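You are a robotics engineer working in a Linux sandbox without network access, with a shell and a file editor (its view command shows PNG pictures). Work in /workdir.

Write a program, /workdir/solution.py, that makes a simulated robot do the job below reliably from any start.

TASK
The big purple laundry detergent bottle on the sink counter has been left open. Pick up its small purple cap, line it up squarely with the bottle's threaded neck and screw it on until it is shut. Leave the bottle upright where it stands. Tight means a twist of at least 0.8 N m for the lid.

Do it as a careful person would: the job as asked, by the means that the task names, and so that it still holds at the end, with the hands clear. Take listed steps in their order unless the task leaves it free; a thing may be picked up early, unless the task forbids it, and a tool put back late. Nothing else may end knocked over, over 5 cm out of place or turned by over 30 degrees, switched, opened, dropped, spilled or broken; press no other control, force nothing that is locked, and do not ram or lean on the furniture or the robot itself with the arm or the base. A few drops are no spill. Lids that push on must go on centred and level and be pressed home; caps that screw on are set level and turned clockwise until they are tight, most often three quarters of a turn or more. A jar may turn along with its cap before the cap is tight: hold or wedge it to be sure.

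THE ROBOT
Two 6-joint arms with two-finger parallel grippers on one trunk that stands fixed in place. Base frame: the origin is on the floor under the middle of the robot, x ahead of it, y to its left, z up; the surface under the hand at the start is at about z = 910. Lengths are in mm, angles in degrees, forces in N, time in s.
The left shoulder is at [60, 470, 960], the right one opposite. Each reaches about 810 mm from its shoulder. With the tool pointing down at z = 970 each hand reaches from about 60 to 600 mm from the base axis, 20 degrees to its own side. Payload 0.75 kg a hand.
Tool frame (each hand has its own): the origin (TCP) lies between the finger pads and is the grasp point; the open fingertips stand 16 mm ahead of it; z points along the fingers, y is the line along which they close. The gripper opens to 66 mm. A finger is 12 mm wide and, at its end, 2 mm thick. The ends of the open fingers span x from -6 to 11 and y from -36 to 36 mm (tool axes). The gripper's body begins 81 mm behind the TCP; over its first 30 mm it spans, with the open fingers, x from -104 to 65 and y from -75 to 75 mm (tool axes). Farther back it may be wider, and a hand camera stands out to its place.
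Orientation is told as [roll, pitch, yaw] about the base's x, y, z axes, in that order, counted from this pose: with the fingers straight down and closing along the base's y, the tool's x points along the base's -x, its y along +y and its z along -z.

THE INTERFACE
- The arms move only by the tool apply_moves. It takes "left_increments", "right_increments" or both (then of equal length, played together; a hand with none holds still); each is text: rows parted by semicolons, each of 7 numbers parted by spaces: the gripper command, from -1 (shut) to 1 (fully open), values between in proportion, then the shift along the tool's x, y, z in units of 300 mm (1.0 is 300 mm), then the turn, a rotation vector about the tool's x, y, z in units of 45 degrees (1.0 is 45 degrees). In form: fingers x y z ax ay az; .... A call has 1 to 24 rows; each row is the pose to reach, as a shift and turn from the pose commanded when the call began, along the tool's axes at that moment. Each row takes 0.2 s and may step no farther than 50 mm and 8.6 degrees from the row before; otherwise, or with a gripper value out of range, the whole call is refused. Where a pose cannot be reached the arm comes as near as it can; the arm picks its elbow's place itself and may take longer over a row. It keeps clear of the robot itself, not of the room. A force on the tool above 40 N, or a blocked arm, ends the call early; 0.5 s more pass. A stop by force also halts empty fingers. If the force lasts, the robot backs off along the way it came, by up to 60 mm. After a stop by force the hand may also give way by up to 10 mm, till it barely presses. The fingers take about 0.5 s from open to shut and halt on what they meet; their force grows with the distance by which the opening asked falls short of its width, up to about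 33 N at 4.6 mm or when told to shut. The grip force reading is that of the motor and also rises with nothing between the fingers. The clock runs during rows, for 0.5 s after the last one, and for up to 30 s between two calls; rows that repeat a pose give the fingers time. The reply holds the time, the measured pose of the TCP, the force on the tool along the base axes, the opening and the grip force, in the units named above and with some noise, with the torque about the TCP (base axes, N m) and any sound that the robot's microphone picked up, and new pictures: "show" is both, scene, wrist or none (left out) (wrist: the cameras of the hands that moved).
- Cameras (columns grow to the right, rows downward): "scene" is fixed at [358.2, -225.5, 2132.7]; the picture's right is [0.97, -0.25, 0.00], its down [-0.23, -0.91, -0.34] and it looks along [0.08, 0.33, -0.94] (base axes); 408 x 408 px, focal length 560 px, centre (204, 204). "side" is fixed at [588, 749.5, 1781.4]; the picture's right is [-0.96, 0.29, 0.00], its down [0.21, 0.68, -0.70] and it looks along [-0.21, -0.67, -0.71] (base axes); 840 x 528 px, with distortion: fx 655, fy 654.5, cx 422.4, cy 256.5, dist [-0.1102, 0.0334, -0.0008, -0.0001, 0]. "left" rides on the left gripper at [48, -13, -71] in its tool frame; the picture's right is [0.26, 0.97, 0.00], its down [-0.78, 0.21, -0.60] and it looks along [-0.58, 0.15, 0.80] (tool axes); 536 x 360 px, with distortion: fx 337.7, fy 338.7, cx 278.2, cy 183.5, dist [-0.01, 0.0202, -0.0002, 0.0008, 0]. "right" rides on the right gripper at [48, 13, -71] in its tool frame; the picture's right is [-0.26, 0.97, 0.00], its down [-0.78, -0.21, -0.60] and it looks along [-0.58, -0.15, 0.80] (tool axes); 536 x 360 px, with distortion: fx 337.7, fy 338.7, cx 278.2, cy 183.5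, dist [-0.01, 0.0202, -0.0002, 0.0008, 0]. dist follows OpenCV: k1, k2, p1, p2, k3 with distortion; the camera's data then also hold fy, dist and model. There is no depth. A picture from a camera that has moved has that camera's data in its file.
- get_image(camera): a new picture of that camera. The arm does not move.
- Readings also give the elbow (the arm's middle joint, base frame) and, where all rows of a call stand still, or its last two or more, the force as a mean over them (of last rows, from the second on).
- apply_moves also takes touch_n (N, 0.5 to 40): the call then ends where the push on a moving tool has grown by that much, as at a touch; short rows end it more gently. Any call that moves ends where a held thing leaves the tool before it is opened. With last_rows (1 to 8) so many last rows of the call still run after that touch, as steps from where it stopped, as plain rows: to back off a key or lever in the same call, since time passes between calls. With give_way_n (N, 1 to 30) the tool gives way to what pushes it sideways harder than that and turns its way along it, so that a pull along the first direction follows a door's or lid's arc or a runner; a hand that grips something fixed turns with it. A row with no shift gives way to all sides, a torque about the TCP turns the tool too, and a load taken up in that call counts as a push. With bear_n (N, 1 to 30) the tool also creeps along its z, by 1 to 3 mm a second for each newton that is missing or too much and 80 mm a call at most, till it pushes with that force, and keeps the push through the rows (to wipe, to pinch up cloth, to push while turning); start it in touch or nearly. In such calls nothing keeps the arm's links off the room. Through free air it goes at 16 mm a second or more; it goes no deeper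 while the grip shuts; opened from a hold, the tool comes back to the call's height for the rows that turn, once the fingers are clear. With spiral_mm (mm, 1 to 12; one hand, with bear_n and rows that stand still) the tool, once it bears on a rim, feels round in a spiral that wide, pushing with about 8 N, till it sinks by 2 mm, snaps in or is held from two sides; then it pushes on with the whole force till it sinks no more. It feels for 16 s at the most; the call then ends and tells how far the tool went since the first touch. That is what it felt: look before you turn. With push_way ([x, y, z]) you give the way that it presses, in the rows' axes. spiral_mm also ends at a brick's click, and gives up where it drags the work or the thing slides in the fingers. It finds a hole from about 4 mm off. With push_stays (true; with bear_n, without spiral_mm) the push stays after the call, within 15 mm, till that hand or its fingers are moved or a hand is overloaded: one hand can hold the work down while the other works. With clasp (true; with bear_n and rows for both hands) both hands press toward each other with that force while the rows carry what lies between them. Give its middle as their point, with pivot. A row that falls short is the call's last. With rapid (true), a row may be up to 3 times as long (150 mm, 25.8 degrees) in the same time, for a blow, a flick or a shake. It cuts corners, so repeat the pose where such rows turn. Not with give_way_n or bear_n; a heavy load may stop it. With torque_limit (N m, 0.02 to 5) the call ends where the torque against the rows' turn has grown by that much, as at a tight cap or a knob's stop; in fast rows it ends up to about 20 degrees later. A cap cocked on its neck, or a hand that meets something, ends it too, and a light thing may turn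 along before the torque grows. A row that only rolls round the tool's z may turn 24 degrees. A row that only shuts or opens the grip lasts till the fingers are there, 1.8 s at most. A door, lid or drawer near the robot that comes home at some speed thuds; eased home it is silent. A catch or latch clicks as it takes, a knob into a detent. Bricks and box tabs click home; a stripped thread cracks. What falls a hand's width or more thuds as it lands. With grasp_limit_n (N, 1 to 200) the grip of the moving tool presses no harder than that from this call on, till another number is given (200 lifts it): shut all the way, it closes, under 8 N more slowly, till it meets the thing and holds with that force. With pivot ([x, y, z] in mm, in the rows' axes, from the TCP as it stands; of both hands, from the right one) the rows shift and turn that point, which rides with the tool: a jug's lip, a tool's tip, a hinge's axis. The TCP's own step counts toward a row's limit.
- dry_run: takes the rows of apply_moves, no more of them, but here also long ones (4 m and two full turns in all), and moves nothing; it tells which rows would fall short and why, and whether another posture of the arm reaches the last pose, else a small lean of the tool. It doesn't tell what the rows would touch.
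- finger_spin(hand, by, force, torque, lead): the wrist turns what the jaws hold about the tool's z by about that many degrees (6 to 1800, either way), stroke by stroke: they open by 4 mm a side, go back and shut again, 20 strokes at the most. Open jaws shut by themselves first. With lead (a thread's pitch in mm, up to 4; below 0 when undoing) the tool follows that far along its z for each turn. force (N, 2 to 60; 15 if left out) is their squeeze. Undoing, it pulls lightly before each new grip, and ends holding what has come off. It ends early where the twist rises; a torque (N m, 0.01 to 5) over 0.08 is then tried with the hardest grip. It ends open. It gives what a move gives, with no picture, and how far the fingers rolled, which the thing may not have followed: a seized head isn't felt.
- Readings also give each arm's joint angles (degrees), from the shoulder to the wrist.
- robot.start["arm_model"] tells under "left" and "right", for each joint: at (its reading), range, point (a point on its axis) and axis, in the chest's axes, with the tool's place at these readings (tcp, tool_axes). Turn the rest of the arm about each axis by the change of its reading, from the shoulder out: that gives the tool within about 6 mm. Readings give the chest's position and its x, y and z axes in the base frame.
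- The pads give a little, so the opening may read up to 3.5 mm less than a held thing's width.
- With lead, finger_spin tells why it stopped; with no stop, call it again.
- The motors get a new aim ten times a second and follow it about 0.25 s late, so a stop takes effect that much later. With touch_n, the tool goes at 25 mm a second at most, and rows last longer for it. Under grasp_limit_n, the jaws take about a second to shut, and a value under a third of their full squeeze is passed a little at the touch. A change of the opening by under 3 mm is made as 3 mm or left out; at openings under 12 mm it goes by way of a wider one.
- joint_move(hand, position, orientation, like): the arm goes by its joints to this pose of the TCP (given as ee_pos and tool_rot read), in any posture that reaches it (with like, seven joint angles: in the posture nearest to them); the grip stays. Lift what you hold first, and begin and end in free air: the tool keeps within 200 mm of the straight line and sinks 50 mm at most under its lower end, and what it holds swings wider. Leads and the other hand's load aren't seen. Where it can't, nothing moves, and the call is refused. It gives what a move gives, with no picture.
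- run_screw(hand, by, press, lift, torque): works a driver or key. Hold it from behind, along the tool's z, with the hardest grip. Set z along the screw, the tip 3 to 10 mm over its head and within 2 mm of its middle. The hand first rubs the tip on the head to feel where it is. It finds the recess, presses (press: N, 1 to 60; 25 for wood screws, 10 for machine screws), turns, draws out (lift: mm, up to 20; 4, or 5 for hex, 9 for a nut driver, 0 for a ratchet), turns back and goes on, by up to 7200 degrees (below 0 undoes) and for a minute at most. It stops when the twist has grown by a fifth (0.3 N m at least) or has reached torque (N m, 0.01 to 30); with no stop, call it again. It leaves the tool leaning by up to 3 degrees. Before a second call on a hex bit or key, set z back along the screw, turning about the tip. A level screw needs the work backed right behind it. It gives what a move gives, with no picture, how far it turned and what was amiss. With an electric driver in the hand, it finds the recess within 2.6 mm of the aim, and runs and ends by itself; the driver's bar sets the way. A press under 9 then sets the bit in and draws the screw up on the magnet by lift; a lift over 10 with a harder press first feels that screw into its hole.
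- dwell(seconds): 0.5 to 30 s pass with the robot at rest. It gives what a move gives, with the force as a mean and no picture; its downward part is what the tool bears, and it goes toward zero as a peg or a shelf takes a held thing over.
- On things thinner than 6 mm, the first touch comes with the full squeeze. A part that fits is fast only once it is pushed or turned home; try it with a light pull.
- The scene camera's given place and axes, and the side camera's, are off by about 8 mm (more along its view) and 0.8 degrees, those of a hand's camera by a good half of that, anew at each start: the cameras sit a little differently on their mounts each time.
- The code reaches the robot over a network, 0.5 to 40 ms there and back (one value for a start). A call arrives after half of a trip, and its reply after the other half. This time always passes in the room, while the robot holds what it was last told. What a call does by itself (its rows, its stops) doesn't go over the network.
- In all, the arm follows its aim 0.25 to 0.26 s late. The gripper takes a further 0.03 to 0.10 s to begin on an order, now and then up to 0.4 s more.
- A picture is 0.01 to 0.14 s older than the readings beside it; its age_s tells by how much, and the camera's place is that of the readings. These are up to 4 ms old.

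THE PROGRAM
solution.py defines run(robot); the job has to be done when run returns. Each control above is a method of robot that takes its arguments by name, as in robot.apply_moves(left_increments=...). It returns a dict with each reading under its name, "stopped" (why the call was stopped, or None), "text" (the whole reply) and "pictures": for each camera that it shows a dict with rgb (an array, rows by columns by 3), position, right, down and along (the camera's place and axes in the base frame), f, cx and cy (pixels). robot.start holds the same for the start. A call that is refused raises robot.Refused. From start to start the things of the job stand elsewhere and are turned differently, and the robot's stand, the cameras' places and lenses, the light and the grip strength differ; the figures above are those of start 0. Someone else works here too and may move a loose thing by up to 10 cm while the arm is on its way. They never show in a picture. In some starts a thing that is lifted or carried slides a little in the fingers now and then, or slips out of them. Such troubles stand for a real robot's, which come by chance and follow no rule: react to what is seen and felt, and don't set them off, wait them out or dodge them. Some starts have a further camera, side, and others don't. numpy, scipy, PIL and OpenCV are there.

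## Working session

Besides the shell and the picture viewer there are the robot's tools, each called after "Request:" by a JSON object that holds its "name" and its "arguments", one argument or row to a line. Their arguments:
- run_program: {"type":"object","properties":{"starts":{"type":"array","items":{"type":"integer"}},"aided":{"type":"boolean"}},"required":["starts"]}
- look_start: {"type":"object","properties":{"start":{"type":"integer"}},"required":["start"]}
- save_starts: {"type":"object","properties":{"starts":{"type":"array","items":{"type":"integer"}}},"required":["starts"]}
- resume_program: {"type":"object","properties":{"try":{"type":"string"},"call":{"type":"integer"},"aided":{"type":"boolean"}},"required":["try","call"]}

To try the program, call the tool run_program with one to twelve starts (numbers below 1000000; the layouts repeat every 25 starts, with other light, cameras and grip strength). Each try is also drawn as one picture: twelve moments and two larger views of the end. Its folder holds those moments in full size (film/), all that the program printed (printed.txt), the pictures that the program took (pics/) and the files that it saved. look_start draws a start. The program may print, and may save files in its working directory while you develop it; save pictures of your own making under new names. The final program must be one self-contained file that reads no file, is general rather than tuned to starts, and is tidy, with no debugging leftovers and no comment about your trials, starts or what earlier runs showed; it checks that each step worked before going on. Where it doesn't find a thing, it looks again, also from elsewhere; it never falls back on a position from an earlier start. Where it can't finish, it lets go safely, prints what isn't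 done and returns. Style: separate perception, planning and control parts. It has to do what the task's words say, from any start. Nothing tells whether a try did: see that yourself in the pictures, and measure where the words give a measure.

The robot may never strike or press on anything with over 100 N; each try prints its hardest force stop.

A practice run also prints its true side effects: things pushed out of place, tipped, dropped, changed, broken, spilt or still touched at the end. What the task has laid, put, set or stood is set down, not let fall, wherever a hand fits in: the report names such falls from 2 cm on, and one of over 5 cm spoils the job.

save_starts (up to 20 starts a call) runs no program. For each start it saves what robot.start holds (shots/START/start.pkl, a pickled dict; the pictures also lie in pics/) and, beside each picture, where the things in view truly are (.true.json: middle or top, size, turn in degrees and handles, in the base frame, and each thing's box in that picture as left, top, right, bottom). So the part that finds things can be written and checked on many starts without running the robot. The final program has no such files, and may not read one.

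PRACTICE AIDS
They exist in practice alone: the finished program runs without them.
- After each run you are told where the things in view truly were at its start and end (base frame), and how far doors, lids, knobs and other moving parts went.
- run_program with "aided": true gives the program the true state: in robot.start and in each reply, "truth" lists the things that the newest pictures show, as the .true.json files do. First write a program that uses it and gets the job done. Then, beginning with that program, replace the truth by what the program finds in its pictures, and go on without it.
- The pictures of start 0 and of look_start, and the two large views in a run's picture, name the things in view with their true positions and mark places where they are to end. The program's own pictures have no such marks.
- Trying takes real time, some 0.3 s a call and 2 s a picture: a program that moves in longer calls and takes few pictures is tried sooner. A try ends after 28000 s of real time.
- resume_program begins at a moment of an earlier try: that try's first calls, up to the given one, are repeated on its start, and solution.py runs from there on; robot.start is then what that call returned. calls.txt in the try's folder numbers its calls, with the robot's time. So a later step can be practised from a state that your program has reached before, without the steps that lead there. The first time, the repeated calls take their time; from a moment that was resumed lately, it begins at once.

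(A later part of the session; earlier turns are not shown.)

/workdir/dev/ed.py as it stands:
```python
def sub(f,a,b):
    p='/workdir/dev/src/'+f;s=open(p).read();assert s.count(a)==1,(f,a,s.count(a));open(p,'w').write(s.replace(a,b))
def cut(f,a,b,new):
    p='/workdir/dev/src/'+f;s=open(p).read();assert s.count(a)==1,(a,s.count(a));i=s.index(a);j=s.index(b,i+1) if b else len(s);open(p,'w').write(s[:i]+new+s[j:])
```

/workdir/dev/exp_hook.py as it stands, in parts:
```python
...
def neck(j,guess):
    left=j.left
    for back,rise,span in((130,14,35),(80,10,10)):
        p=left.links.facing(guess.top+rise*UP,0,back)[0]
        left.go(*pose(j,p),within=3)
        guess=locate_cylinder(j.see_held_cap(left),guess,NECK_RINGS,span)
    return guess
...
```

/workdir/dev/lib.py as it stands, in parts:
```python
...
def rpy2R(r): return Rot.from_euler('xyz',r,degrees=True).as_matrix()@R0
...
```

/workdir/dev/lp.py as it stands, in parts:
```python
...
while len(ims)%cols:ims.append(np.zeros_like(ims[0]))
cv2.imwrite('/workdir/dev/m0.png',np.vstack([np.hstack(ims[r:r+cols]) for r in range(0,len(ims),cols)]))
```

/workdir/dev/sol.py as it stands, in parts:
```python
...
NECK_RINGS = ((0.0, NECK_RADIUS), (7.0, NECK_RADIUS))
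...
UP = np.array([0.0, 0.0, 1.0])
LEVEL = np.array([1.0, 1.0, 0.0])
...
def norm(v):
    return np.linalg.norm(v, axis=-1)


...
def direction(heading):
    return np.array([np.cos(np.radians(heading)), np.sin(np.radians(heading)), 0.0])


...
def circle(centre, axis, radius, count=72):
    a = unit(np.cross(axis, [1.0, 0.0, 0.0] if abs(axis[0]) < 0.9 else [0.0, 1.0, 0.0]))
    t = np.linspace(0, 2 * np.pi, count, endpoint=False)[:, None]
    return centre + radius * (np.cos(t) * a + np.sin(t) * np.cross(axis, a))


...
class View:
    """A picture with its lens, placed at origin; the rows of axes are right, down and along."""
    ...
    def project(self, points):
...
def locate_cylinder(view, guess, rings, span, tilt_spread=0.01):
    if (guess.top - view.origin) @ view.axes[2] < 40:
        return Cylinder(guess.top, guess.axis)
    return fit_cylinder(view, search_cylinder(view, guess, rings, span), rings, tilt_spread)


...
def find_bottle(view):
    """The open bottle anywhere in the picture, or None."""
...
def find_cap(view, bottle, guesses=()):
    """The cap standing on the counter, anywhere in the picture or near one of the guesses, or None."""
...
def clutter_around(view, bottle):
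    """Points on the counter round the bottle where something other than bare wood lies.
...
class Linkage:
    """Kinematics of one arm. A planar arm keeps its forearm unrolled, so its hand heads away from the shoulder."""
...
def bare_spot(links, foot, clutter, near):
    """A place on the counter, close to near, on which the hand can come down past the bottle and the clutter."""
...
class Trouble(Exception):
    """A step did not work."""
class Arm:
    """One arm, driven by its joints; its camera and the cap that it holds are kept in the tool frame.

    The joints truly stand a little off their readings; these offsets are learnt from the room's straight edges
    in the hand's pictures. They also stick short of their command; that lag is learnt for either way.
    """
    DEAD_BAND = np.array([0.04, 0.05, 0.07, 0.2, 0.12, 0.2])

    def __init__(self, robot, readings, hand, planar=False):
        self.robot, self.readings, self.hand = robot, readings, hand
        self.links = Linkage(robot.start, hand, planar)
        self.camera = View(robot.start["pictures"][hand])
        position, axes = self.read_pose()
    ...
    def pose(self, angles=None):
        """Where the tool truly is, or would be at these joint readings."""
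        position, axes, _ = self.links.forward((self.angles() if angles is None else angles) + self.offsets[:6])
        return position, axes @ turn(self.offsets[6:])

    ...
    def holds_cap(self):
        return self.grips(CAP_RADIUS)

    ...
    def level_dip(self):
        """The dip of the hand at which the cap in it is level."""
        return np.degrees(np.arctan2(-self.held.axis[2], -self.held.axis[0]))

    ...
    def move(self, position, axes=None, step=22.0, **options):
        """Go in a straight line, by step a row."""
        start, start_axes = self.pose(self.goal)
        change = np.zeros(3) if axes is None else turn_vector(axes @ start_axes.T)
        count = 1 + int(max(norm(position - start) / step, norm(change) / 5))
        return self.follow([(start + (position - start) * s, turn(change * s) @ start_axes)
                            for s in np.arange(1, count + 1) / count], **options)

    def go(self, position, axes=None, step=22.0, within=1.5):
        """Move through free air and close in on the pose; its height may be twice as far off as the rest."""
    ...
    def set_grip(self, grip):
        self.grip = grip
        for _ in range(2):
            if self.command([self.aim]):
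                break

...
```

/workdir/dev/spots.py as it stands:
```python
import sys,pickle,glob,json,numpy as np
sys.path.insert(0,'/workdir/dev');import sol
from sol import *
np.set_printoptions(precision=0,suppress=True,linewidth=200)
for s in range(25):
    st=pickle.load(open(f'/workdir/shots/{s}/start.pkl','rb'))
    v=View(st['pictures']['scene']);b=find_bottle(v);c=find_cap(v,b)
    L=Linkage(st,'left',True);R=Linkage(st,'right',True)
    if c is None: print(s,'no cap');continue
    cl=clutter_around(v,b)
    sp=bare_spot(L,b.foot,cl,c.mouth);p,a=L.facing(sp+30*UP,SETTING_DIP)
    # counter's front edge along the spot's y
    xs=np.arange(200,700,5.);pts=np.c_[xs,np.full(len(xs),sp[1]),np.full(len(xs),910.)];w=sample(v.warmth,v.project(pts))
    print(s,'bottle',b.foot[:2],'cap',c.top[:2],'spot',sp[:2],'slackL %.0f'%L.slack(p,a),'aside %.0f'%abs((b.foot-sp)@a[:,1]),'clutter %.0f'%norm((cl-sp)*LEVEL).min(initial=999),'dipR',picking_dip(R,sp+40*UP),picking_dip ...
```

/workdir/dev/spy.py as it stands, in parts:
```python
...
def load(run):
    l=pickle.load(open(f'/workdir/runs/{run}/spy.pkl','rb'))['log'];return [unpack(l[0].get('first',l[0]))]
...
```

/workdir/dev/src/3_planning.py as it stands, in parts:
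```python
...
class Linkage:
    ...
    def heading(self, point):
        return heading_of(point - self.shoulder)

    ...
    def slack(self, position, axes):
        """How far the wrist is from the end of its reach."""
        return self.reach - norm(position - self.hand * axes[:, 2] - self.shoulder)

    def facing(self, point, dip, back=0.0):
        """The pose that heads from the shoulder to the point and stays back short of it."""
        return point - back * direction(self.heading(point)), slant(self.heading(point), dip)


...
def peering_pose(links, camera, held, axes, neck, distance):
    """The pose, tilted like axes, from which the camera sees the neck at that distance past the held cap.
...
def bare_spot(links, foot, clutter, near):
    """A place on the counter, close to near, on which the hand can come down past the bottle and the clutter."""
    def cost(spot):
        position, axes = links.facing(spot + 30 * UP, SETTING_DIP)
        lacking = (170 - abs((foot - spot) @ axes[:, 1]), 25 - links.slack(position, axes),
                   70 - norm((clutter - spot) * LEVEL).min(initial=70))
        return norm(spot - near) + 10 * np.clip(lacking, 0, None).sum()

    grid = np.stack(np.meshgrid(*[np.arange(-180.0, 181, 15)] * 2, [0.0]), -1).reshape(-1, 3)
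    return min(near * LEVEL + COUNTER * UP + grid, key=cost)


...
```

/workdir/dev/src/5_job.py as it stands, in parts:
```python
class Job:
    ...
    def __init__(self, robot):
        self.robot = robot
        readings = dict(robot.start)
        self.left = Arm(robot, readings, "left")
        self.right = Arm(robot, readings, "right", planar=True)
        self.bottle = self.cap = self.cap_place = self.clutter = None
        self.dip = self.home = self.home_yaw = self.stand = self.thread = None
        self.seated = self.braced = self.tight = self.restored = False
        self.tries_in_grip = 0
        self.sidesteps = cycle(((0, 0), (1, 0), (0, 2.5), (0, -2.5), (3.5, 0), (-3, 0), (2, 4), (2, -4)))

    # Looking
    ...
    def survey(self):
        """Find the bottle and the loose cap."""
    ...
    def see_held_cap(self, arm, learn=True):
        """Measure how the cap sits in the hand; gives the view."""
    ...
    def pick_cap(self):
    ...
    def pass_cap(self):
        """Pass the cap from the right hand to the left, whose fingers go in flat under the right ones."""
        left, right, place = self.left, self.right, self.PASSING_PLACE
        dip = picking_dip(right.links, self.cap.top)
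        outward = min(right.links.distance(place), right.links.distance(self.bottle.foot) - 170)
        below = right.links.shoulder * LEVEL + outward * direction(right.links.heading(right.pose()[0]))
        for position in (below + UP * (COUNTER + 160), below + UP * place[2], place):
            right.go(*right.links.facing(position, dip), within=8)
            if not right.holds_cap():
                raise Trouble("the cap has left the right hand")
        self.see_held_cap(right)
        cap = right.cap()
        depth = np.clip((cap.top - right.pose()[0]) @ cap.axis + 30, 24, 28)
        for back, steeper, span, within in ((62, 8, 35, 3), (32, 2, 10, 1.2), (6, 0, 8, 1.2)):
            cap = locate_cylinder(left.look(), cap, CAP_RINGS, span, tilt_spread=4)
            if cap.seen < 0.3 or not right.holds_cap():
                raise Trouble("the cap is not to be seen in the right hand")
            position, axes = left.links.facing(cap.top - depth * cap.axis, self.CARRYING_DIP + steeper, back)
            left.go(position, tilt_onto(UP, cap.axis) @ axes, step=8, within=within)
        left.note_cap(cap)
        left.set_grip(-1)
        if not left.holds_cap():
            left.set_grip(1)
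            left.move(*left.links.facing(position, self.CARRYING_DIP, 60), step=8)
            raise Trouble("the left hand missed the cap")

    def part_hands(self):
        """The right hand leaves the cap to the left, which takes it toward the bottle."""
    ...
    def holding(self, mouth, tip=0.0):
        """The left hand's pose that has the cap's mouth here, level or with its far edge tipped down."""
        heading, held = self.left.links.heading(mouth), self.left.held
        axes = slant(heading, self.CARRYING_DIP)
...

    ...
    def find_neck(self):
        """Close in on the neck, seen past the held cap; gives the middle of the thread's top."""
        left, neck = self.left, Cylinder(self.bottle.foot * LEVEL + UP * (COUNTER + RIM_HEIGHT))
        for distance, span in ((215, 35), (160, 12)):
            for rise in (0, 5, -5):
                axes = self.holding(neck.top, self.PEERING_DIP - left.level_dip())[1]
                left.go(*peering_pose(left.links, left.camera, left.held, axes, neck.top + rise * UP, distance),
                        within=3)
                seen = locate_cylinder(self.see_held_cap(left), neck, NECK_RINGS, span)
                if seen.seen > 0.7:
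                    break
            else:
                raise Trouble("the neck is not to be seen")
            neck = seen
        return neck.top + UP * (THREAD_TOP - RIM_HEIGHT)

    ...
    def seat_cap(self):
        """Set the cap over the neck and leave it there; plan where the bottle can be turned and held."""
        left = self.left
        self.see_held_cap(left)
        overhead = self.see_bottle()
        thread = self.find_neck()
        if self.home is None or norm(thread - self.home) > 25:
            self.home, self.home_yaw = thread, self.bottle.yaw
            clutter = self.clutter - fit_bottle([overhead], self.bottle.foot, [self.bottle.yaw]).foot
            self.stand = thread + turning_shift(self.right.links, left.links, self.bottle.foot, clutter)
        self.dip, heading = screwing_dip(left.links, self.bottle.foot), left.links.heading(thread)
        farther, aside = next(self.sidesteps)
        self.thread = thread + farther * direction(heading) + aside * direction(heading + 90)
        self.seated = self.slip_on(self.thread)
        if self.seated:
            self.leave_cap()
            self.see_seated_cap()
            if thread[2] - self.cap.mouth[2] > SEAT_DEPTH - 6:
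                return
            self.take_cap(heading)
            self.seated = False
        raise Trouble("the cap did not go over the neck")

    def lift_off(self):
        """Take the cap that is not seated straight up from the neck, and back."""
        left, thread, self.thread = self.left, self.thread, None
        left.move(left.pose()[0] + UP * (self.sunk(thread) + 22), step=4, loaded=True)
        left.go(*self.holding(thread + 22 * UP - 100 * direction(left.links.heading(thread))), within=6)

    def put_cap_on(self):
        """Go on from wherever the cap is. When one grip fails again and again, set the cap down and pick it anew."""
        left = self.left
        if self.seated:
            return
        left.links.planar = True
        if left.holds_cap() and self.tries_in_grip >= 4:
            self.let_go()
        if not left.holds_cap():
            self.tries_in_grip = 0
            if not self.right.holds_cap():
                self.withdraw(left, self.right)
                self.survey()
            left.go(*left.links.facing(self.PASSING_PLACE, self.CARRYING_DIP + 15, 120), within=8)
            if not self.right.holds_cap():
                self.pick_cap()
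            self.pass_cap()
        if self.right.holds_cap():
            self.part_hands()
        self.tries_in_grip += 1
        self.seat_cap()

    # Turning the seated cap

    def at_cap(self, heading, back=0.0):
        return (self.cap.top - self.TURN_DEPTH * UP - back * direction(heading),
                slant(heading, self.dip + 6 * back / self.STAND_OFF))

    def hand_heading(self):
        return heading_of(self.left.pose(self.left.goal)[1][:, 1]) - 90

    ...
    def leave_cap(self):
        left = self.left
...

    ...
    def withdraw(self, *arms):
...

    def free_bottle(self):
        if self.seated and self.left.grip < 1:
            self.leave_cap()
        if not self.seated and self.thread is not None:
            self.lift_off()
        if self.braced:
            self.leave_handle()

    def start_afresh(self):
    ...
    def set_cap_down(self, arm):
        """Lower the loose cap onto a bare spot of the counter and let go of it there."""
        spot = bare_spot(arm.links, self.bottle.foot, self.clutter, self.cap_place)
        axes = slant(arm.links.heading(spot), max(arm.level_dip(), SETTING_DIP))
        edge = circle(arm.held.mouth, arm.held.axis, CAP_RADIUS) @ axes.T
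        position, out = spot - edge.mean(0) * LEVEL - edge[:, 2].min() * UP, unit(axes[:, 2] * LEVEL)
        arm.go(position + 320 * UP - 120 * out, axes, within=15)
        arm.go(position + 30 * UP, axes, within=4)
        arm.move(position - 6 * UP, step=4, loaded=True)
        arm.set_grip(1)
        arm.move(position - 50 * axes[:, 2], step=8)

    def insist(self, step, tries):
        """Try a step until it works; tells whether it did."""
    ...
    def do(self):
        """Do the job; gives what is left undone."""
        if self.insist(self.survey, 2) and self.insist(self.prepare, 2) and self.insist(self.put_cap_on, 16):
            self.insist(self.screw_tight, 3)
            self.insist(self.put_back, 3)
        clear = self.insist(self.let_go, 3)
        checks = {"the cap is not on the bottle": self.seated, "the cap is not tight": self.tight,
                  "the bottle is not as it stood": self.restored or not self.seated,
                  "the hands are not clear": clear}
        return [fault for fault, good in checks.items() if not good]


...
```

View /workdir/start0/pics/000_scene.png

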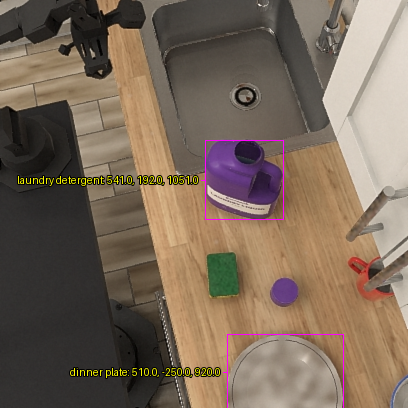

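```bash
cd /workdir; python3 - <<'E'
import pickle,numpy as np
rows=pickle.load(open('dev/tol.pkl','rb'))
for sg in (1,-1):
    k=sorted([(r[4][0]+r[9][0][0],r[4][0],abs(r[4][1]+r[9][0][1]),r[3],r[7]) for r in rows if r[6][0]*sg>7])
    print('tip',sg)
    print(' '.join(f"{a:.1f}/{c:.1f}{'+' if ok else 'X(%.0f)'%s}" for a,b,c,ok,s in k))
E
python3 - <<'E'
import pickle,glob,re,numpy as np,sys
sys.path.insert(0,'/workdir/dev');import sol,lib
# lift-off shortfall: loaded lift calls in run 039
out=[]
for dn in sorted(glob.glob('/workdir/runs/039_start*')):
    d=pickle.load(open(dn+'/spy.pkl','rb'));L=d['log'];txt=open(dn+'/out.txt').read()
    for m in re.finditer(r'(?:Trouble: the cap did not go over the neck\.\n|g5\d\.\d/3\d q[^\n]*\n(?=#\d+ t\d+ l n1[5-9]))#(\d+) t\d+ l n(\d+)',txt):
        n=int(m[1]);r=L[n];kw=r['call'][1]
        if 'left_increments' not in kw or not 50<r['left_finger_gap']<60: continue
        last=np.array(kw['left_increments'].split(';')[-1].split(),float)
        prev=[x for x in L[:n] if 'left_ee_pos' in x][-1]
        R=lib.rpy2R(prev['left_tool_rot']);dz=(R@last[1:4]*300)[2]
        if dz>15 and np.linalg.norm(last[1:4]*300)<dz+25: out.append((dn[-3:],n,round(dz),round(r['left_ee_pos'][2]-prev['left_ee_pos'][2]),round(r['left_force'][2])))
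print(out)
E
```

```text
tip 1
-5.0/4.0X(-2) 0.5/1.1+ 0.6/2.0+ 2.1/0.9+ 2.3/0.2+ 2.7/0.0+ 2.9/2.7+ 3.1/0.4+ 3.3/0.5+ 3.3/1.1X(0) 3.4/1.7+ 3.4/0.6+ 3.5/0.8+ 3.6/1.9+ 3.6/3.7+ 3.7/2.6+ 3.7/3.8X(-1) 3.7/0.9+ 3.7/1.7+ 3.8/0.6+ 3.8/1.8+ 3.9/0.8+ 3.9/1.6+ 4.0/0.8+ 4.0/0.2+ 4.1/2.2+ 4.2/1.8+ 4.2/1.8+ 4.3/2.8+ 4.4/0.9+ 4.5/0.9+ 4.5/4.8+ 4.6/2.0+ 4.6/2.3+ 4.7/1.7+ 4.7/1.2+ 4.8/1.5+ 4.8/0.8+ 5.1/0.3+ 5.1/0.1+ 5.3/0.9+ 5.3/0.4+ 5.3/0.6+ 5.3/0.4+ 5.4/2.9X(1) 5.5/2.4+ 5.6/0.9+ 5.8/1.2+ 5.8/0.6+ 5.9/0.3+ 6.4/0.3+ 6.6/0.4+ 6.9/1.4+ 7.0/0.3+ 7.3/0.0+ 7.5/1.0+
tip -1
-8.1/0.9X(1) -7.5/0.9+ -7.2/0.9+ -6.8/0.6+ -6.2/1.7+ -6.2/2.5X(-4) -5.9/4.6X(1) -5.8/1.8X(0) -5.8/1.9+ -5.7/2.2+ -5.7/1.6X(-0) -5.6/0.1+ -5.6/0.5+ -5.6/2.6X(1) -5.5/0.7+ -5.4/4.4X(2) -5.3/6.2X(-6) -5.3/0.3+ -5.1/0.4+ -4.9/0.1+ -4.5/0.2+ -4.3/3.3+ -4.3/4.5+ -4.2/0.3+ -3.9/1.2+ -3.6/7.1X(-1) -3.2/3.8X(-2) -2.7/2.7X(2) -2.7/0.5+ -2.5/0.9+ -2.4/0.1+ -2.3/0.4+ -1.9/5.8X(-6) -1.6/0.2+ -1.5/1.7+ -1.1/2.3+ -0.9/0.8+ -0.5/2.8X(-5) 0.0/0.3+ 0.4/2.1X(-6)
[('204', 78, 53, 54, -6), ('204', 110, 54, 55, -15), ('204', 139, 78, 58, 12), ('204', 159, 30, 21, -14), ('204', 189, 70, 51, 8), ('204', 256, 30, 22, -11), ('204', 271, 57, 24, -8), ('204', 292, 30, 19, -12), ('t39', 78, 54, 55, -12), ('t39', 110, 53, 54, -16), ('t39', 141, 54, 54, -19), ('t39', 180, 54, 54, -17), ('401', 90, 53, 52, -10), ('401', 123, 54, 55, -16), ('401', 154, 54, 55, -19), ('401', 184, 54, 55, -18), ('402', 83, 52, 53, -10), ('402', 113, 54, 54, -11), ('402', 147, 54, 54, -13), ('402', 183, 53, 53, -13), ('405', 87, 54, 54, -10), ('405', 105, 48, 24, -8), ('405', 126, 38, 25, -9), ('405', 144, 38, 22, -11), ('405', 182, 55, 56, -11), ('405', 199, 16, 21, -17), ('405', 216, 23, 23, -15), ('406', 76, 54, 55, -13), ('406', 108, 57, 58, -18), ('406', 256, 81, 76, 9),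 ('406', 361, 57, 19, -9), ('406', 381, 56, 27, -8), ('406', 397, 58, 20, -9), ('406', 412, 58, 18, -8), ('406', 488, 72, 49, 11), ('411', 88, 30, 53, -11), ('411', 120, 54, 52, -16), ('411', 144, 25, 21, -14), ('411', 261, 53, 55, -18), ('411', 291, 53, 54, -10), ('417', 80, 54, 54, -12), ('417', 113, 55, 56, -15), ('417', 151, 54, 55, -19), ('417', 272, 54, 56, -20), ('420', 64, 19, 22, -10), ('420', 98, 52, 55, -9), ('420', 129, 54, 55, -10), ('420', 159, 53, 27, -29), ('424', 80, 34, 55, -14), ('424', 111, 53, 55, -4), ('424', 131, 30, 23, -12), ('424', 159, 77, 59, 5), ('424', 188, 70, 47, -6)]
```

```bash
cd /workdir; cp -r dev/src dev/src_v6; python3 - <<'E'
import sys;sys.path.insert(0,'dev')
from ed import *
J='5_job.py'
sub(J,'''        self.tries_in_grip = 0
        self.sidesteps = cycle(((0, 0), (1, 0), (0, 2.5), (0, -2.5), (3.5, 0), (-3, 0), (2, 4), (2, -4)))
''','''        self.sidesteps = cycle((0.0, 0.0, 1.5, -1.5, 3.0, -3.0))
''')
sub(J,'''        farther, aside = next(self.sidesteps)
        self.thread = thread + farther * direction(heading) + aside * direction(heading + 90)
''','''        self.thread = thread + next(self.sidesteps) * direction(heading + 90)
''')
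cut(J,'''        for distance, span in ((215, 35), (160, 12)):''','''            else:
                raise Trouble("the neck is not to be seen")''','''        for distance, span, least in ((215, 35, 0.6), (160, 12, 0.45)):
            for rise, enough in zip((0, 5, -5, 0), np.linspace(0.75, least, 4)):
                axes = self.holding(neck.top, self.PEERING_DIP - left.level_dip())[1]
                left.go(*peering_pose(left.links, left.camera, left.held, axes, neck.top + rise * UP, distance),
                        within=3)
                seen = locate_cylinder(self.see_held_cap(left), neck, NECK_RINGS, span)
                if seen.seen > enough:
                    break
''')
cut(J,'''    def lift_off(self):''','''    # Turning the seated cap''','''    def lift_off(self):
        """Take the cap that is not seated straight up from the neck, and back; one that holds fast is on its thread."""
        left, thread = self.left, self.thread
        start, sunk = left.pose()[0], self.sunk(thread)
        left.move(start + UP * (sunk + 22), step=4, loaded=True)
        if self.sunk(thread) < -8:
            self.thread = None
            left.go(*self.holding(thread + 22 * UP - 100 * direction(left.links.heading(thread))), within=6)
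            return
        left.move(start, step=4, loaded=True)
        self.seated = sunk > 10 and left.holds_cap()
        if not self.seated:
            raise Trouble("the left hand did not come off the neck")

    def put_cap_on(self):
        """Go on from wherever the cap is."""
        left, right = self.left, self.right
        if self.seated:
            return
        left.links.planar = True
        if not left.holds_cap():
            if not right.holds_cap():
                self.withdraw(left, right)
                self.survey()
            left.go(*left.links.facing(self.PASSING_PLACE, self.CARRYING_DIP + 15, 250), within=15)
            if not right.holds_cap():
                self.pick_cap()
            self.pass_cap()
        if right.holds_cap():
            self.part_hands()
        self.seat_cap()

''')
sub(J,'''                raise Trouble("the cap has left the right hand")
        self.see_held_cap(right)
''','''                raise Trouble("the cap has left the right hand")
        left.go(*left.links.facing(place, self.CARRYING_DIP + 15, 120), within=8)
        self.see_held_cap(right)
''')
sub(J,'''        if self.seated and self.left.grip < 1:
            self.leave_cap()
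        if not self.seated and self.thread is not None:
            self.lift_off()
''','''        if not self.seated and self.thread is not None:
            self.lift_off()
        if self.seated and self.left.grip < 1:
            self.leave_cap()
''')
sub(J,'''        arm.go(position + 30 * UP, axes, within=4)
        arm.move(position - 6 * UP, step=4, loaded=True)
        arm.set_grip(1)
''','''        arm.go(position + 14 * UP, axes, within=3)
        arm.move(position - 6 * UP, step=4, loaded=True)
        if arm.pose()[0][2] > position[2] + 16:
            raise Trouble("the cap did not get down to the counter")
        arm.set_grip(1)
''')
sub(J,'self.insist(self.put_cap_on, 16)','self.insist(self.put_cap_on, 14)')
P='3_planning.py'
sub(P,'''        lacking = (170 - abs((foot - spot) @ axes[:, 1]), 25 - links.slack(position, axes),
                   70 - norm((clutter - spot) * LEVEL).min(initial=70))
''','''        lacking = (170 - abs((foot - spot) @ axes[:, 1]), 15 - links.slack(position, axes),
                   70 - norm((clutter - spot) * LEVEL).min(initial=70), 2 * (near[0] - 90 - spot[0]))
''')
sub(P,'''"""A place on the counter, close to near, on which the hand can come down past the bottle and the clutter."""''','''"""A place close to near, not much nearer the counter's edge, that the hand can reach past bottle and clutter."""''')
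E
bash dev/build.sh; python3 dev/spots.py | cut -c1-110
```

```text
0 bottle [552. 202.] cap [582. -45.] spot [552. -45.] slackL 12 aside 171 clutter 70 dipR 56 56
1 bottle [559.  58.] cap [ 504. -120.] spot [ 474. -120.] slackL 4 aside 172 clutter 67 dipR 56 56
2 bottle [406. 136.] cap [ 510. -107.] spot [ 420. -152.] slackL 6 aside 132 clutter 63 dipR 56 56
3 bottle [607. 168.] cap [514. -48.] spot [514. -48.] slackL 35 aside 212 clutter 93 dipR 56 56
4 bottle [661. 195.] cap [563.  15.] spot [563.  15.] slackL 45 aside 199 clutter 91 dipR 48 48
5 bottle [506. 118.] cap [ 520. -147.] spot [ 475. -102.] slackL 17 aside 154 clutter 43 dipR 56 56
6 bottle [628. 137.] cap [ 509. -105.] spot [494. -90.] slackL 15 aside 245 clutter 82 dipR 56 56
7 bottle [633. 163.] cap [574.  -7.] spot [559.  -7.] slackL 34 aside 174 clutter 79 dipR 53 50
8 bottle [543. 124.] cap [535. -94.] spot [505. -94.] slackL 6 aside 165 clutter 69 dipR 56 56
9 bottle [586. 112.] cap [520. -59.] spot [505. -59.] slackL 32 aside 172 clutter 80 dipR 56 56
10 bottle [621. 137.] cap [522. -61.] spot [522. -61.] slackL 21 aside 205 clutter 99 dipR 56 56
11 bottle [478.   3.] cap [ 526. -248.] spot [436. -68.] slackL 66 aside 75 clutter 69 dipR 56 56
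12 bottle [531. 145.] cap [525.  -3.] spot [450. -33.] slackL 86 aside 173 clutter 52 dipR 56 56
13 bottle [578. 230.] cap [531. -31.] spot [531. -31.] slackL 36 aside 213 clutter 96 dipR 56 56
14 bottle [606. 134.] cap [523. -34.] spot [523. -34.] slackL 39 aside 174 clutter 97 dipR 56 56
15 bottle [542.  84.] cap [ 510. -135.] spot [ 480. -105.] slackL 12 aside 161 clutter 57 dipR 56 56
16 bottle [567. 211.] cap [523. -52.] spot [523. -52.] slackL 26 aside 208 clutter 95 dipR 56 56
17 bottle [649. 209.] cap [532. -52.] spot [532. -52.] slackL 20 aside 262 clutter 96 dipR 56 56
18 bottle [528. 297.] cap [507.  23.] spot [507.  23.] slackL 90 aside 208 clutter 96 dipR 56 56
19 bottle [580. 247.] cap [514. -30.] spot [514. -30.] slackL 48 aside 235 clutter 96 dipR 56 56
20 bottle [456. 141.] cap [ 546. -112.] spot [ 456. -172.] slackL -29 aside 164 clutter 73 dipR 56 56
21 bottle [587. 204.] cap [572. -13.] spot [557. -13.] slackL 31 aside 177 clutter 80 dipR 55 52
22 bottle [536. 193.] cap [523. -59.] spot [523. -59.] slackL 21 aside 176 clutter 90 dipR 56 56
23 bottle [587. 119.] cap [ 515. -113.] spot [500. -83.] slackL 18 aside 193 clutter 76 dipR 56 56
24 bottle [656. 207.] cap [519.  16.] spot [519.  16.] slackL 77 aside 232 clutter 101 dipR 56 56
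```

```bash
cd /workdir; python3 - <<'E'
import sys;sys.path.insert(0,'dev')
from ed import *
P='3_planning.py'
sub(P,'''2 * (near[0] - 90 - spot[0]))''','''2 * (min(near[0], foot[0]) - 100 - spot[0]))''')
sub(P,'''"""A place close to near, not much nearer the counter's edge, that the hand can reach past bottle and clutter."""''','''"""A place close to near, well in from the counter's edge, that the hand can reach past bottle and clutter."""''')
E
bash dev/build.sh; python3 dev/spots.py | cut -c1-110 | awk '$1==1||$1==2||$1==5||$1==8||$1==11||$1==12||$1==15||$1==20'; python3 - <<'E'
import sys,pickle,numpy as np,cv2
sys.path.insert(0,'/workdir/dev');import sol
from sol import *
ims=[]
for s in (2,5,11,12,20):
    st=pickle.load(open(f'/workdir/shots/{s}/start.pkl','rb'))
    v=View(st['pictures']['scene']);b=find_bottle(v);c=find_cap(v,b);L=Linkage(st,'left',True)
    sp=bare_spot(L,b.foot,clutter_around(v,b),c.mouth)
    im=v.rgb[:,:,::-1].copy()
    for p in v.project(circle(sp,UP,29,24)): cv2.circle(im,tuple(np.round(p).astype(int)),1,(0,0,255),-1)
    cv2.putText(im,str(s),(90,130),0,0.7,(0,255,255),2)
    ims.append(im[100:,80:380])
cv2.imwrite('/workdir/dev/m0.png',np.hstack(ims))
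E
```

```text
1 bottle [559.  58.] cap [ 504. -120.] spot [ 474. -120.] slackL 4 aside 172 clutter 67 dipR 56 56
2 bottle [406. 136.] cap [ 510. -107.] spot [ 360. -167.] slackL 20 aside 171 clutter 83 dipR 56 56
5 bottle [506. 118.] cap [ 520. -147.] spot [ 475. -102.] slackL 17 aside 154 clutter 43 dipR 56 56
8 bottle [543. 124.] cap [535. -94.] spot [505. -94.] slackL 6 aside 165 clutter 69 dipR 56 56
11 bottle [478.   3.] cap [ 526. -248.] spot [376. -68.] slackL 98 aside 123 clutter 66 dipR 56 56
12 bottle [531. 145.] cap [525.  -3.] spot [450. -33.] slackL 86 aside 173 clutter 52 dipR 56 56
15 bottle [542.  84.] cap [ 510. -135.] spot [ 480. -105.] slackL 12 aside 161 clutter 57 dipR 56 56
20 bottle [456. 141.] cap [ 546. -112.] spot [ 366. -157.] slackL 27 aside 212 clutter 75 dipR 56 56
```

View /workdir/dev/m0.png

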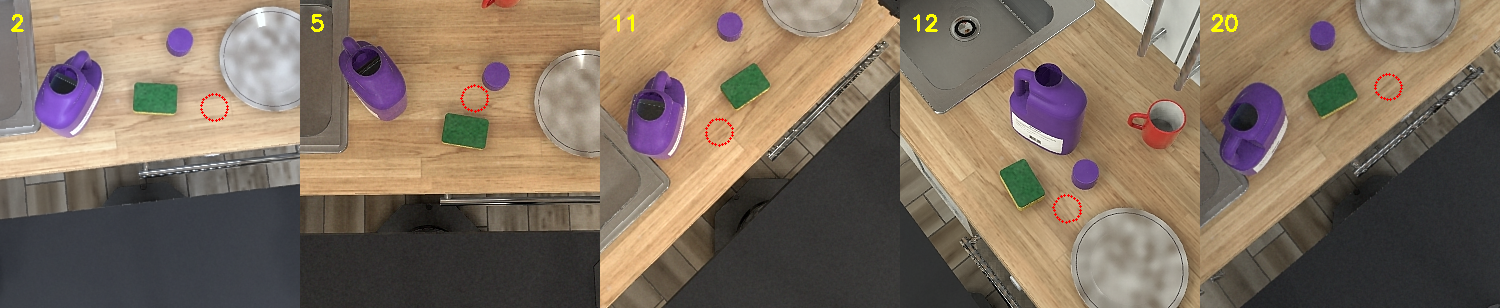

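Request:
{"name": "run_program", "arguments": {
  "starts": [39,204,217,219,312,321,202,405,406,411,420,401],
  "aided": true
}}

```text
start 39: the program ran to its end; ended at 457 s after 288 calls; force stops 0; side effects: none; picture: runs/040_start39/film.png
truly, at the start (base frame, mm): laundry detergent middle [601.0, 119.0, 1051.0], turned 56.0 degrees; dish cloth middle [480.0, -640.0, 911.0], its own corners [[659.0, -767.0, 911.0], [610.0, -471.0, 911.0], [309.0, -515.0, 911.0], [361.0, -814.0, 911.0]], 100% lying open; dinner plate middle [460.0, -250.0, 920.0], turned 90.0 degrees; kitchen roll middle [600.0, -760.0, 1026.0], turned 90.0 degrees; tap spout middle [739.0, 545.0, 1182.0], turned to 0.0 degrees (shut 0.0, open 60.0)
truly, at the end (base frame, mm): laundry detergent middle [600.0, 118.0, 1051.0], turned 56.0 degrees; lid middle [600.0, 118.0, 1177.0], turned -143.0 degrees; dinner plate middle [460.0, -250.0, 920.0], turned 90.0 degrees; tap spout middle [739.0, 545.0, 1182.0], turned to 0.0 degrees (shut 0.0, open 60.0); dish cloth middle [480.0, -640.0, 911.0], its own corners [[659.0, -767.0, 911.0], [610.0, -471.0, 911.0], [309.0, -515.0, 911.0], [361.0, -814.0, 911.0]], 100% lying open; cereal bowl middle [720.0, -350.0, 941.0], turned 90.0 degrees
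truly, parts that move: tap spout turns from 0 (shut) to 60 (open) degrees: 0 at the start, 0 to 0 on the way, 0 at the end; candles drawer slides from 0 (shut) to 95 (open) mm: -0 at the start, -0 to -0 on the way, -0 at the end; tap lever turns from 0 (shut) to 40 (open) degrees: 0 at the start, 0 to 0 on the way, 0 at the end

start 204: the program ran to its end; ended at 501 s after 314 calls; force stops 0; side effects: none; picture: runs/040_start204/film.png
truly, at the start (base frame, mm): laundry detergent middle [667.0, 181.0, 1051.0], turned 128.0 degrees; dish cloth middle [530.0, -590.0, 911.0], its own corners [[709.0, -717.0, 911.0], [660.0, -421.0, 911.0], [359.0, -465.0, 911.0], [411.0, -764.0, 911.0]], 100% lying open; dinner plate middle [510.0, -200.0, 920.0], turned 90.0 degrees; kitchen roll middle [650.0, -710.0, 1026.0], turned 90.0 degrees
truly, at the end (base frame, mm): laundry detergent middle [668.0, 183.0, 1051.0], turned 128.0 degrees; lid middle [668.0, 183.0, 1177.0], turned -132.0 degrees; dinner plate middle [510.0, -200.0, 920.0], turned 90.0 degrees; dish cloth middle [530.0, -590.0, 911.0], its own corners [[709.0, -717.0, 911.0], [660.0, -421.0, 911.0], [359.0, -465.0, 911.0], [411.0, -764.0, 911.0]], 100% lying open; tap spout middle [789.0, 595.0, 1182.0], turned to 0.0 degrees (shut 0.0, open 60.0); kitchen roll middle [650.0, -710.0, 1026.0], turned 90.0 degrees
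truly, parts that move: tap spout turns from 0 (shut) to 60 (open) degrees: 0 at the start, 0 to 0 on the way, 0 at the end; dishwasher program dial turns from 0 (shut) to 240 (open) degrees: 0 at the start, 0 to 0 on the way, 0 at the end; candles drawer slides from 0 (shut) to 95 (open) mm: -0 at the start, -0 to -0 on the way, -0 at the end

start 217: the program ran to its end; ended at 469 s after 302 calls; force stops 3, the hardest at 40 N; side effects: none; picture: runs/040_start217/film.png
truly, at the start (base frame, mm): laundry detergent middle [637.0, 208.0, 1051.0], turned 2.0 degrees; dish cloth middle [480.0, -640.0, 911.0], its own corners [[659.0, -767.0, 911.0], [610.0, -471.0, 911.0], [309.0, -515.0, 911.0], [361.0, -814.0, 911.0]], 100% lying open; dinner plate middle [460.0, -250.0, 920.0], turned 90.0 degrees; kitchen roll middle [600.0, -760.0, 1026.0], turned 90.0 degrees
truly, at the end (base frame, mm): laundry detergent middle [635.0, 208.0, 1051.0], turned 1.0 degrees; lid middle [635.0, 208.0, 1177.0], turned -133.0 degrees; dinner plate middle [460.0, -250.0, 920.0], turned 90.0 degrees; dish cloth middle [480.0, -640.0, 911.0], its own corners [[659.0, -767.0, 911.0], [610.0, -471.0, 911.0], [309.0, -515.0, 911.0], [361.0, -814.0, 911.0]], 100% lying open; cereal bowl middle [720.0, -350.0, 941.0], turned 90.0 degrees
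truly, parts that move: tap spout turns from 0 (shut) to 60 (open) degrees: 0 at the start, 0 to 0 on the way, 0 at the end; candles drawer slides from 0 (shut) to 95 (open) mm: -0 at the start, -0 to -0 on the way, -0 at the end; bouillon drawer slides from 0 (shut) to 95 (open) mm: 0 at the start, 0 to 0 on the way, 0 at the end; ginger drawer slides from 0 (shut) to 95 (open) mm: 0 at the start, 0 to 0 on the way, 0 at the end; tap lever turns from 0 (shut) to 40 (open) degrees: 0 at the start, 0 to 0 on the way, 0 at the end

start 219: the program ran to its end; ended at 433 s after 275 calls; force stops 0; side effects: none; picture: runs/040_start219/film.png
truly, at the start (base frame, mm): laundry detergent middle [587.0, 225.0, 1052.0], turned -13.0 degrees; dish cloth middle [480.0, -640.0, 911.0], its own corners [[659.0, -767.0, 911.0], [610.0, -471.0, 911.0], [309.0, -515.0, 911.0], [361.0, -814.0, 911.0]], 100% lying open; dinner plate middle [460.0, -250.0, 920.0], turned 90.0 degrees; kitchen roll middle [600.0, -760.0, 1026.0], turned 90.0 degrees; tap spout middle [739.0, 545.0, 1182.0], turned to 0.0 degrees (shut 0.0, open 60.0)
truly, at the end (base frame, mm): laundry detergent middle [587.0, 224.0, 1051.0], turned -15.0 degrees; lid middle [587.0, 224.0, 1177.0], turned -137.0 degrees; dinner plate middle [460.0, -250.0, 920.0], turned 90.0 degrees; tap spout middle [739.0, 545.0, 1182.0], turned to 0.0 degrees (shut 0.0, open 60.0); dish cloth middle [480.0, -640.0, 911.0], its own corners [[659.0, -767.0, 911.0], [610.0, -471.0, 911.0], [309.0, -515.0, 911.0], [361.0, -814.0, 911.0]], 100% lying open; cereal bowl middle [720.0, -350.0, 941.0], turned 90.0 degrees
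truly, parts that move: tap spout turns from 0 (shut) to 60 (open) degrees: 0 at the start, 0 to 0 on the way, 0 at the end; dishwasher program dial turns from 0 (shut) to 240 (open) degrees: 0 at the start, 0 to 0 on the way, 0 at the end; dishwasher power button slides from 0 (shut) to 2 (open) mm: -0 at the start, -0 to -0 on the way, -0 at the end; candles drawer slides from 0 (shut) to 95 (open) mm: 0 at the start, 0 to 0 on the way, 0 at the end; tap lever turns from 0 (shut) to 40 (open) degrees: 0 at the start, 0 to 0 on the way, 0 at the end; bouillon drawer slides from 0 (shut) to 95 (open) mm: 0 at the start, 0 to 0 on the way, 0 at the end; ginger drawer slides from 0 (shut) to 95 (open) mm: 0 at the start, 0 to 0 on the way, 0 at the end

start 312: the program ran to its end; ended at 425 s after 268 calls; force stops 0; side effects: none; picture: runs/040_start312/film.png
truly, at the start (base frame, mm): laundry detergent middle [528.0, 143.0, 1051.0], turned 109.0 degrees; dish cloth middle [480.0, -590.0, 911.0], its own corners [[659.0, -717.0, 911.0], [610.0, -421.0, 911.0], [309.0, -465.0, 911.0], [361.0, -764.0, 911.0]], 100% lying open; dinner plate middle [460.0, -200.0, 920.0], turned 90.0 degrees; kitchen roll middle [600.0, -710.0, 1026.0], turned 90.0 degrees
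truly, at the end (base frame, mm): laundry detergent middle [530.0, 146.0, 1051.0], turned 107.0 degrees; lid middle [530.0, 146.0, 1177.0], turned -156.0 degrees; dinner plate middle [460.0, -200.0, 920.0], turned 90.0 degrees; dish cloth middle [480.0, -590.0, 911.0], its own corners [[659.0, -717.0, 911.0], [610.0, -421.0, 911.0], [309.0, -465.0, 911.0], [361.0, -764.0, 911.0]], 100% lying open; kitchen roll middle [600.0, -710.0, 1026.0], turned 90.0 degrees; cereal bowl middle [720.0, -300.0, 941.0], turned 90.0 degrees; sponge middle [400.0, 70.0, 926.0]
truly, parts that move: tap spout turns from 0 (shut) to 60 (open) degrees: 0 at the start, 0 to 0 on the way, 0 at the end; dishwasher program dial turns from 0 (shut) to 240 (open) degrees: 0 at the start, 0 to 0 on the way, 0 at the end; candles drawer slides from 0 (shut) to 95 (open) mm: -0 at the start, -0 to -0 on the way, -0 at the end

start 321: the program ran to its end; ended at 449 s after 286 calls; force stops 0; side effects: none; picture: runs/040_start321/film.png
truly, at the start (base frame, mm): laundry detergent middle [589.0, 217.0, 1051.0], turned 25.0 degrees; dish cloth middle [530.0, -590.0, 911.0], its own corners [[709.0, -717.0, 911.0], [660.0, -421.0, 911.0], [359.0, -465.0, 911.0], [411.0, -764.0, 911.0]], 100% lying open; dinner plate middle [510.0, -200.0, 920.0], turned 90.0 degrees; kitchen roll middle [650.0, -710.0, 1026.0], turned 90.0 degrees
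truly, at the end (base frame, mm): laundry detergent middle [589.0, 216.0, 1051.0], turned 25.0 degrees; lid middle [589.0, 216.0, 1177.0], turned -135.0 degrees; dinner plate middle [510.0, -200.0, 920.0], turned 90.0 degrees; dish cloth middle [530.0, -590.0, 911.0], its own corners [[709.0, -717.0, 911.0], [660.0, -421.0, 911.0], [359.0, -465.0, 911.0], [411.0, -764.0, 911.0]], 100% lying open; tap spout middle [789.0, 595.0, 1182.0], turned to 0.0 degrees (shut 0.0, open 60.0); sponge middle [450.0, 70.0, 926.0]
truly, parts that move: tap spout turns from 0 (shut) to 60 (open) degrees: 0 at the start, 0 to 0 on the way, 0 at the end; candles drawer slides from 0 (shut) to 95 (open) mm: 0 at the start, 0 to 0 on the way, 0 at the end

start 202: the program ran to its end; ended at 372 s after 238 calls; force stops 0; side effects: none; picture: runs/040_start202/film.png
truly, at the start (base frame, mm): laundry detergent middle [416.0, 144.0, 1051.0], turned -33.0 degrees; dinner plate middle [460.0, -300.0, 920.0], turned 90.0 degrees; dish cloth middle [480.0, -690.0, 911.0], its own corners [[659.0, -817.0, 911.0], [610.0, -521.0, 911.0], [309.0, -565.0, 911.0], [361.0, -864.0, 911.0]], 100% lying open; tap spout middle [739.0, 495.0, 1182.0], turned to 0.0 degrees (shut 0.0, open 60.0)
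truly, at the end (base frame, mm): laundry detergent middle [414.0, 148.0, 1051.0], turned -37.0 degrees; lid middle [414.0, 148.0, 1177.0], turned -151.0 degrees; dinner plate middle [460.0, -300.0, 920.0], turned 90.0 degrees; tap spout middle [739.0, 495.0, 1182.0], turned to 0.0 degrees (shut 0.0, open 60.0); cereal bowl middle [720.0, -400.0, 941.0], turned 90.0 degrees; dish cloth middle [480.0, -690.0, 911.0], its own corners [[659.0, -817.0, 911.0], [610.0, -521.0, 911.0], [309.0, -565.0, 911.0], [361.0, -864.0, 911.0]], 100% lying open
truly, parts that move: tap spout turns from 0 (shut) to 60 (open) degrees: 0 at the start, 0 to 0 on the way, 0 at the end; dishwasher program dial turns from 0 (shut) to 240 (open) degrees: 0 at the start, 0 to 0 on the way, 0 at the end

start 405: the program ran to its end; ended at 523 s after 346 calls; force stops 0; side effects: none; picture: runs/040_start405/film.png
truly, at the start (base frame, mm): laundry detergent middle [502.0, 111.0, 1052.0], turned 37.0 degrees; dinner plate middle [460.0, -350.0, 920.0], turned 90.0 degrees; dish cloth middle [480.0, -740.0, 911.0], its own corners [[659.0, -867.0, 911.0], [610.0, -571.0, 911.0], [309.0, -615.0, 911.0], [361.0, -914.0, 911.0]], 100% lying open; tap spout middle [739.0, 445.0, 1182.0], turned to 0.0 degrees (shut 0.0, open 60.0); lid middle [520.0, -150.0, 930.0], turned 90.0 degrees
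truly, at the end (base frame, mm): laundry detergent middle [501.0, 107.0, 1052.0], turned -136.0 degrees; lid middle [501.0, 106.0, 1177.0], turned 46.0 degrees; dinner plate middle [460.0, -350.0, 920.0], turned 90.0 degrees; tap spout middle [739.0, 445.0, 1182.0], turned to 0.0 degrees (shut 0.0, open 60.0); sponge middle [400.0, -80.0, 926.0]; cereal bowl middle [720.0, -450.0, 941.0], turned 90.0 degrees
truly, parts that move: tap spout turns from 0 (shut) to 60 (open) degrees: 0 at the start, 0 to 0 on the way, 0 at the end; dishwasher program dial turns from 0 (shut) to 240 (open) degrees: 0 at the start, 0 to 0 on the way, 0 at the end; dishwasher power button slides from 0 (shut) to 2 (open) mm: -0 at the start, -0 to -0 on the way, -0 at the end; candles drawer slides from 0 (shut) to 95 (open) mm: 0 at the start, 0 to 0 on the way, 0 at the end; tap lever turns from 0 (shut) to 40 (open) degrees: 0 at the start, 0 to 0 on the way, 0 at the end

start 406: the program ran to its end; ended at 454 s after 286 calls; force stops 0; side effects: none; picture: runs/040_start406/film.png
truly, at the start (base frame, mm): laundry detergent middle [637.0, 147.0, 1051.0], turned 117.0 degrees; dinner plate middle [460.0, -300.0, 920.0], turned 90.0 degrees; dish cloth middle [480.0, -690.0, 911.0], its own corners [[659.0, -817.0, 911.0], [610.0, -521.0, 911.0], [309.0, -565.0, 911.0], [361.0, -864.0, 911.0]], 100% lying open; tap spout middle [739.0, 495.0, 1182.0], turned to 0.0 degrees (shut 0.0, open 60.0)
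truly, at the end (base frame, mm): laundry detergent middle [637.0, 145.0, 1051.0], turned 117.0 degrees; dinner plate middle [460.0, -300.0, 920.0], turned 90.0 degrees; lid middle [637.0, 145.0, 1177.0], turned -133.0 degrees; tap spout middle [739.0, 495.0, 1182.0], turned to 0.0 degrees (shut 0.0, open 60.0); cereal bowl middle [720.0, -400.0, 941.0], turned 90.0 degrees; dish cloth middle [480.0, -690.0, 911.0], its own corners [[659.0, -817.0, 911.0], [610.0, -521.0, 911.0], [309.0, -565.0, 911.0], [361.0, -864.0, 911.0]], 100% lying open
truly, parts that move: tap spout turns from 0 (shut) to 60 (open) degrees: 0 at the start, 0 to 0 on the way, 0 at the end; dishwasher program dial turns from 0 (shut) to 240 (open) degrees: 0 at the start, 0 to 0 on the way, 0 at the end; candles drawer slides from 0 (shut) to 95 (open) mm: 0 at the start, 0 to 0 on the way, 0 at the end; tap lever turns from 0 (shut) to 40 (open) degrees: 0 at the start, 0 to 0 on the way, 0 at the end; bouillon drawer slides from 0 (shut) to 95 (open) mm: 0 at the start, 0 to 0 on the way, 0 at the end; ginger drawer slides from 0 (shut) to 95 (open) mm: 0 at the start, 0 to 0 on the way, 0 at the end

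start 411: the program ran to its end; ended at 422 s after 280 calls; force stops 0; side effects: none; picture: runs/040_start411/film.png
truly, at the start (base frame, mm): laundry detergent middle [469.0, 0.0, 1051.0], turned -56.0 degrees; dinner plate middle [460.0, -450.0, 920.0], turned 90.0 degrees; lid middle [520.0, -250.0, 930.0], turned 90.0 degrees; sponge middle [400.0, -180.0, 926.0]; dishwasher program dial middle [280.0, -310.0, 777.0], turned to 0.0 degrees (shut 0.0, open 240.0); dishwasher power button middle [289.0, -250.0, 771.0], slid to -0.0 (shut 0.0, open 2.0)
truly, at the end (base frame, mm): laundry detergent middle [468.0, -2.0, 1051.0], turned -56.0 degrees; dinner plate middle [460.0, -450.0, 920.0], turned 90.0 degrees; tap spout middle [739.0, 345.0, 1182.0], turned to 0.0 degrees (shut 0.0, open 60.0); sponge middle [400.0, -180.0, 926.0]; lid middle [468.0, -2.0, 1177.0], turned -143.0 degrees; mug middle [708.0, -266.0, 958.0], turned 130.0 degrees
truly, parts that move: dishwasher program dial turns from 0 (shut) to 240 (open) degrees: 0 at the start, 0 to 0 on the way, 0 at the end; dishwasher power button slides from 0 (shut) to 2 (open) mm: -0 at the start, -0 to -0 on the way, -0 at the end; tap spout turns from 0 (shut) to 60 (open) degrees: 0 at the start, 0 to 0 on the way, 0 at the end; candles drawer slides from 0 (shut) to 95 (open) mm: -0 at the start, -0 to -0 on the way, -0 at the end

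start 420: the program ran to its end; ended at 491 s after 307 calls; force stops 0; side effects: none; picture: runs/040_start420/film.png
truly, at the start (base frame, mm): laundry detergent middle [430.0, 152.0, 1052.0], turned 111.0 degrees; dinner plate middle [460.0, -300.0, 920.0], turned 90.0 degrees; dish cloth middle [480.0, -690.0, 911.0], its own corners [[659.0, -817.0, 911.0], [610.0, -521.0, 911.0], [309.0, -565.0, 911.0], [361.0, -864.0, 911.0]], 100% lying open; tap spout middle [739.0, 495.0, 1182.0], turned to 0.0 degrees (shut 0.0, open 60.0)
truly, at the end (base frame, mm): laundry detergent middle [423.0, 146.0, 1051.0], turned 110.0 degrees; lid middle [423.0, 146.0, 1177.0], turned -146.0 degrees; dinner plate middle [460.0, -300.0, 920.0], turned 90.0 degrees; tap spout middle [739.0, 495.0, 1182.0], turned to 0.0 degrees (shut 0.0, open 60.0); cereal bowl middle [720.0, -400.0, 941.0], turned 90.0 degrees; dish cloth middle [480.0, -690.0, 911.0], its own corners [[659.0, -817.0, 911.0], [610.0, -521.0, 911.0], [309.0, -565.0, 911.0], [361.0, -864.0, 911.0]], 100% lying open
truly, parts that move: tap spout turns from 0 (shut) to 60 (open) degrees: 0 at the start, 0 to 0 on the way, 0 at the end; dishwasher program dial turns from 0 (shut) to 240 (open) degrees: 0 at the start, 0 to 0 on the way, 0 at the end; dishwasher power button slides from 0 (shut) to 2 (open) mm: -0 at the start, -0 to -0 on the way, -0 at the end

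start 401: the program ran to its end; ended at 439 s after 275 calls; force stops 0; side effects: none; picture: runs/040_start401/film.png
truly, at the start (base frame, mm): laundry detergent middle [572.0, 76.0, 1051.0], turned 172.0 degrees; dinner plate middle [460.0, -300.0, 920.0], turned 90.0 degrees; dish cloth middle [480.0, -690.0, 911.0], its own corners [[659.0, -817.0, 911.0], [610.0, -521.0, 911.0], [309.0, -565.0, 911.0], [361.0, -864.0, 911.0]], 100% lying open; tap spout middle [739.0, 495.0, 1182.0], turned to 0.0 degrees (shut 0.0, open 60.0)
truly, at the end (base frame, mm): laundry detergent middle [570.0, 79.0, 1051.0], turned 179.0 degrees; dinner plate middle [460.0, -300.0, 920.0], turned 90.0 degrees; tap spout middle [739.0, 495.0, 1182.0], turned to 0.0 degrees (shut 0.0, open 60.0); lid middle [570.0, 79.0, 1177.0], turned -155.0 degrees; cereal bowl middle [720.0, -400.0, 941.0], turned 90.0 degrees; dish cloth middle [480.0, -690.0, 911.0], its own corners [[659.0, -817.0, 911.0], [610.0, -521.0, 911.0], [309.0, -565.0, 911.0], [361.0, -864.0, 911.0]], 100% lying open
truly, parts that move: tap spout turns from 0 (shut) to 60 (open) degrees: 0 at the start, 0 to 0 on the way, 0 at the end; dishwasher program dial turns from 0 (shut) to 240 (open) degrees: 0 at the start, 0 to 0 on the way, 0 at the end; tap lever turns from 0 (shut) to 40 (open) degrees: 0 at the start, 0 to 0 on the way, 0 at the end; candles drawer slides from 0 (shut) to 95 (open) mm: -0 at the start, -0 to -0 on the way, -0 at the end
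```

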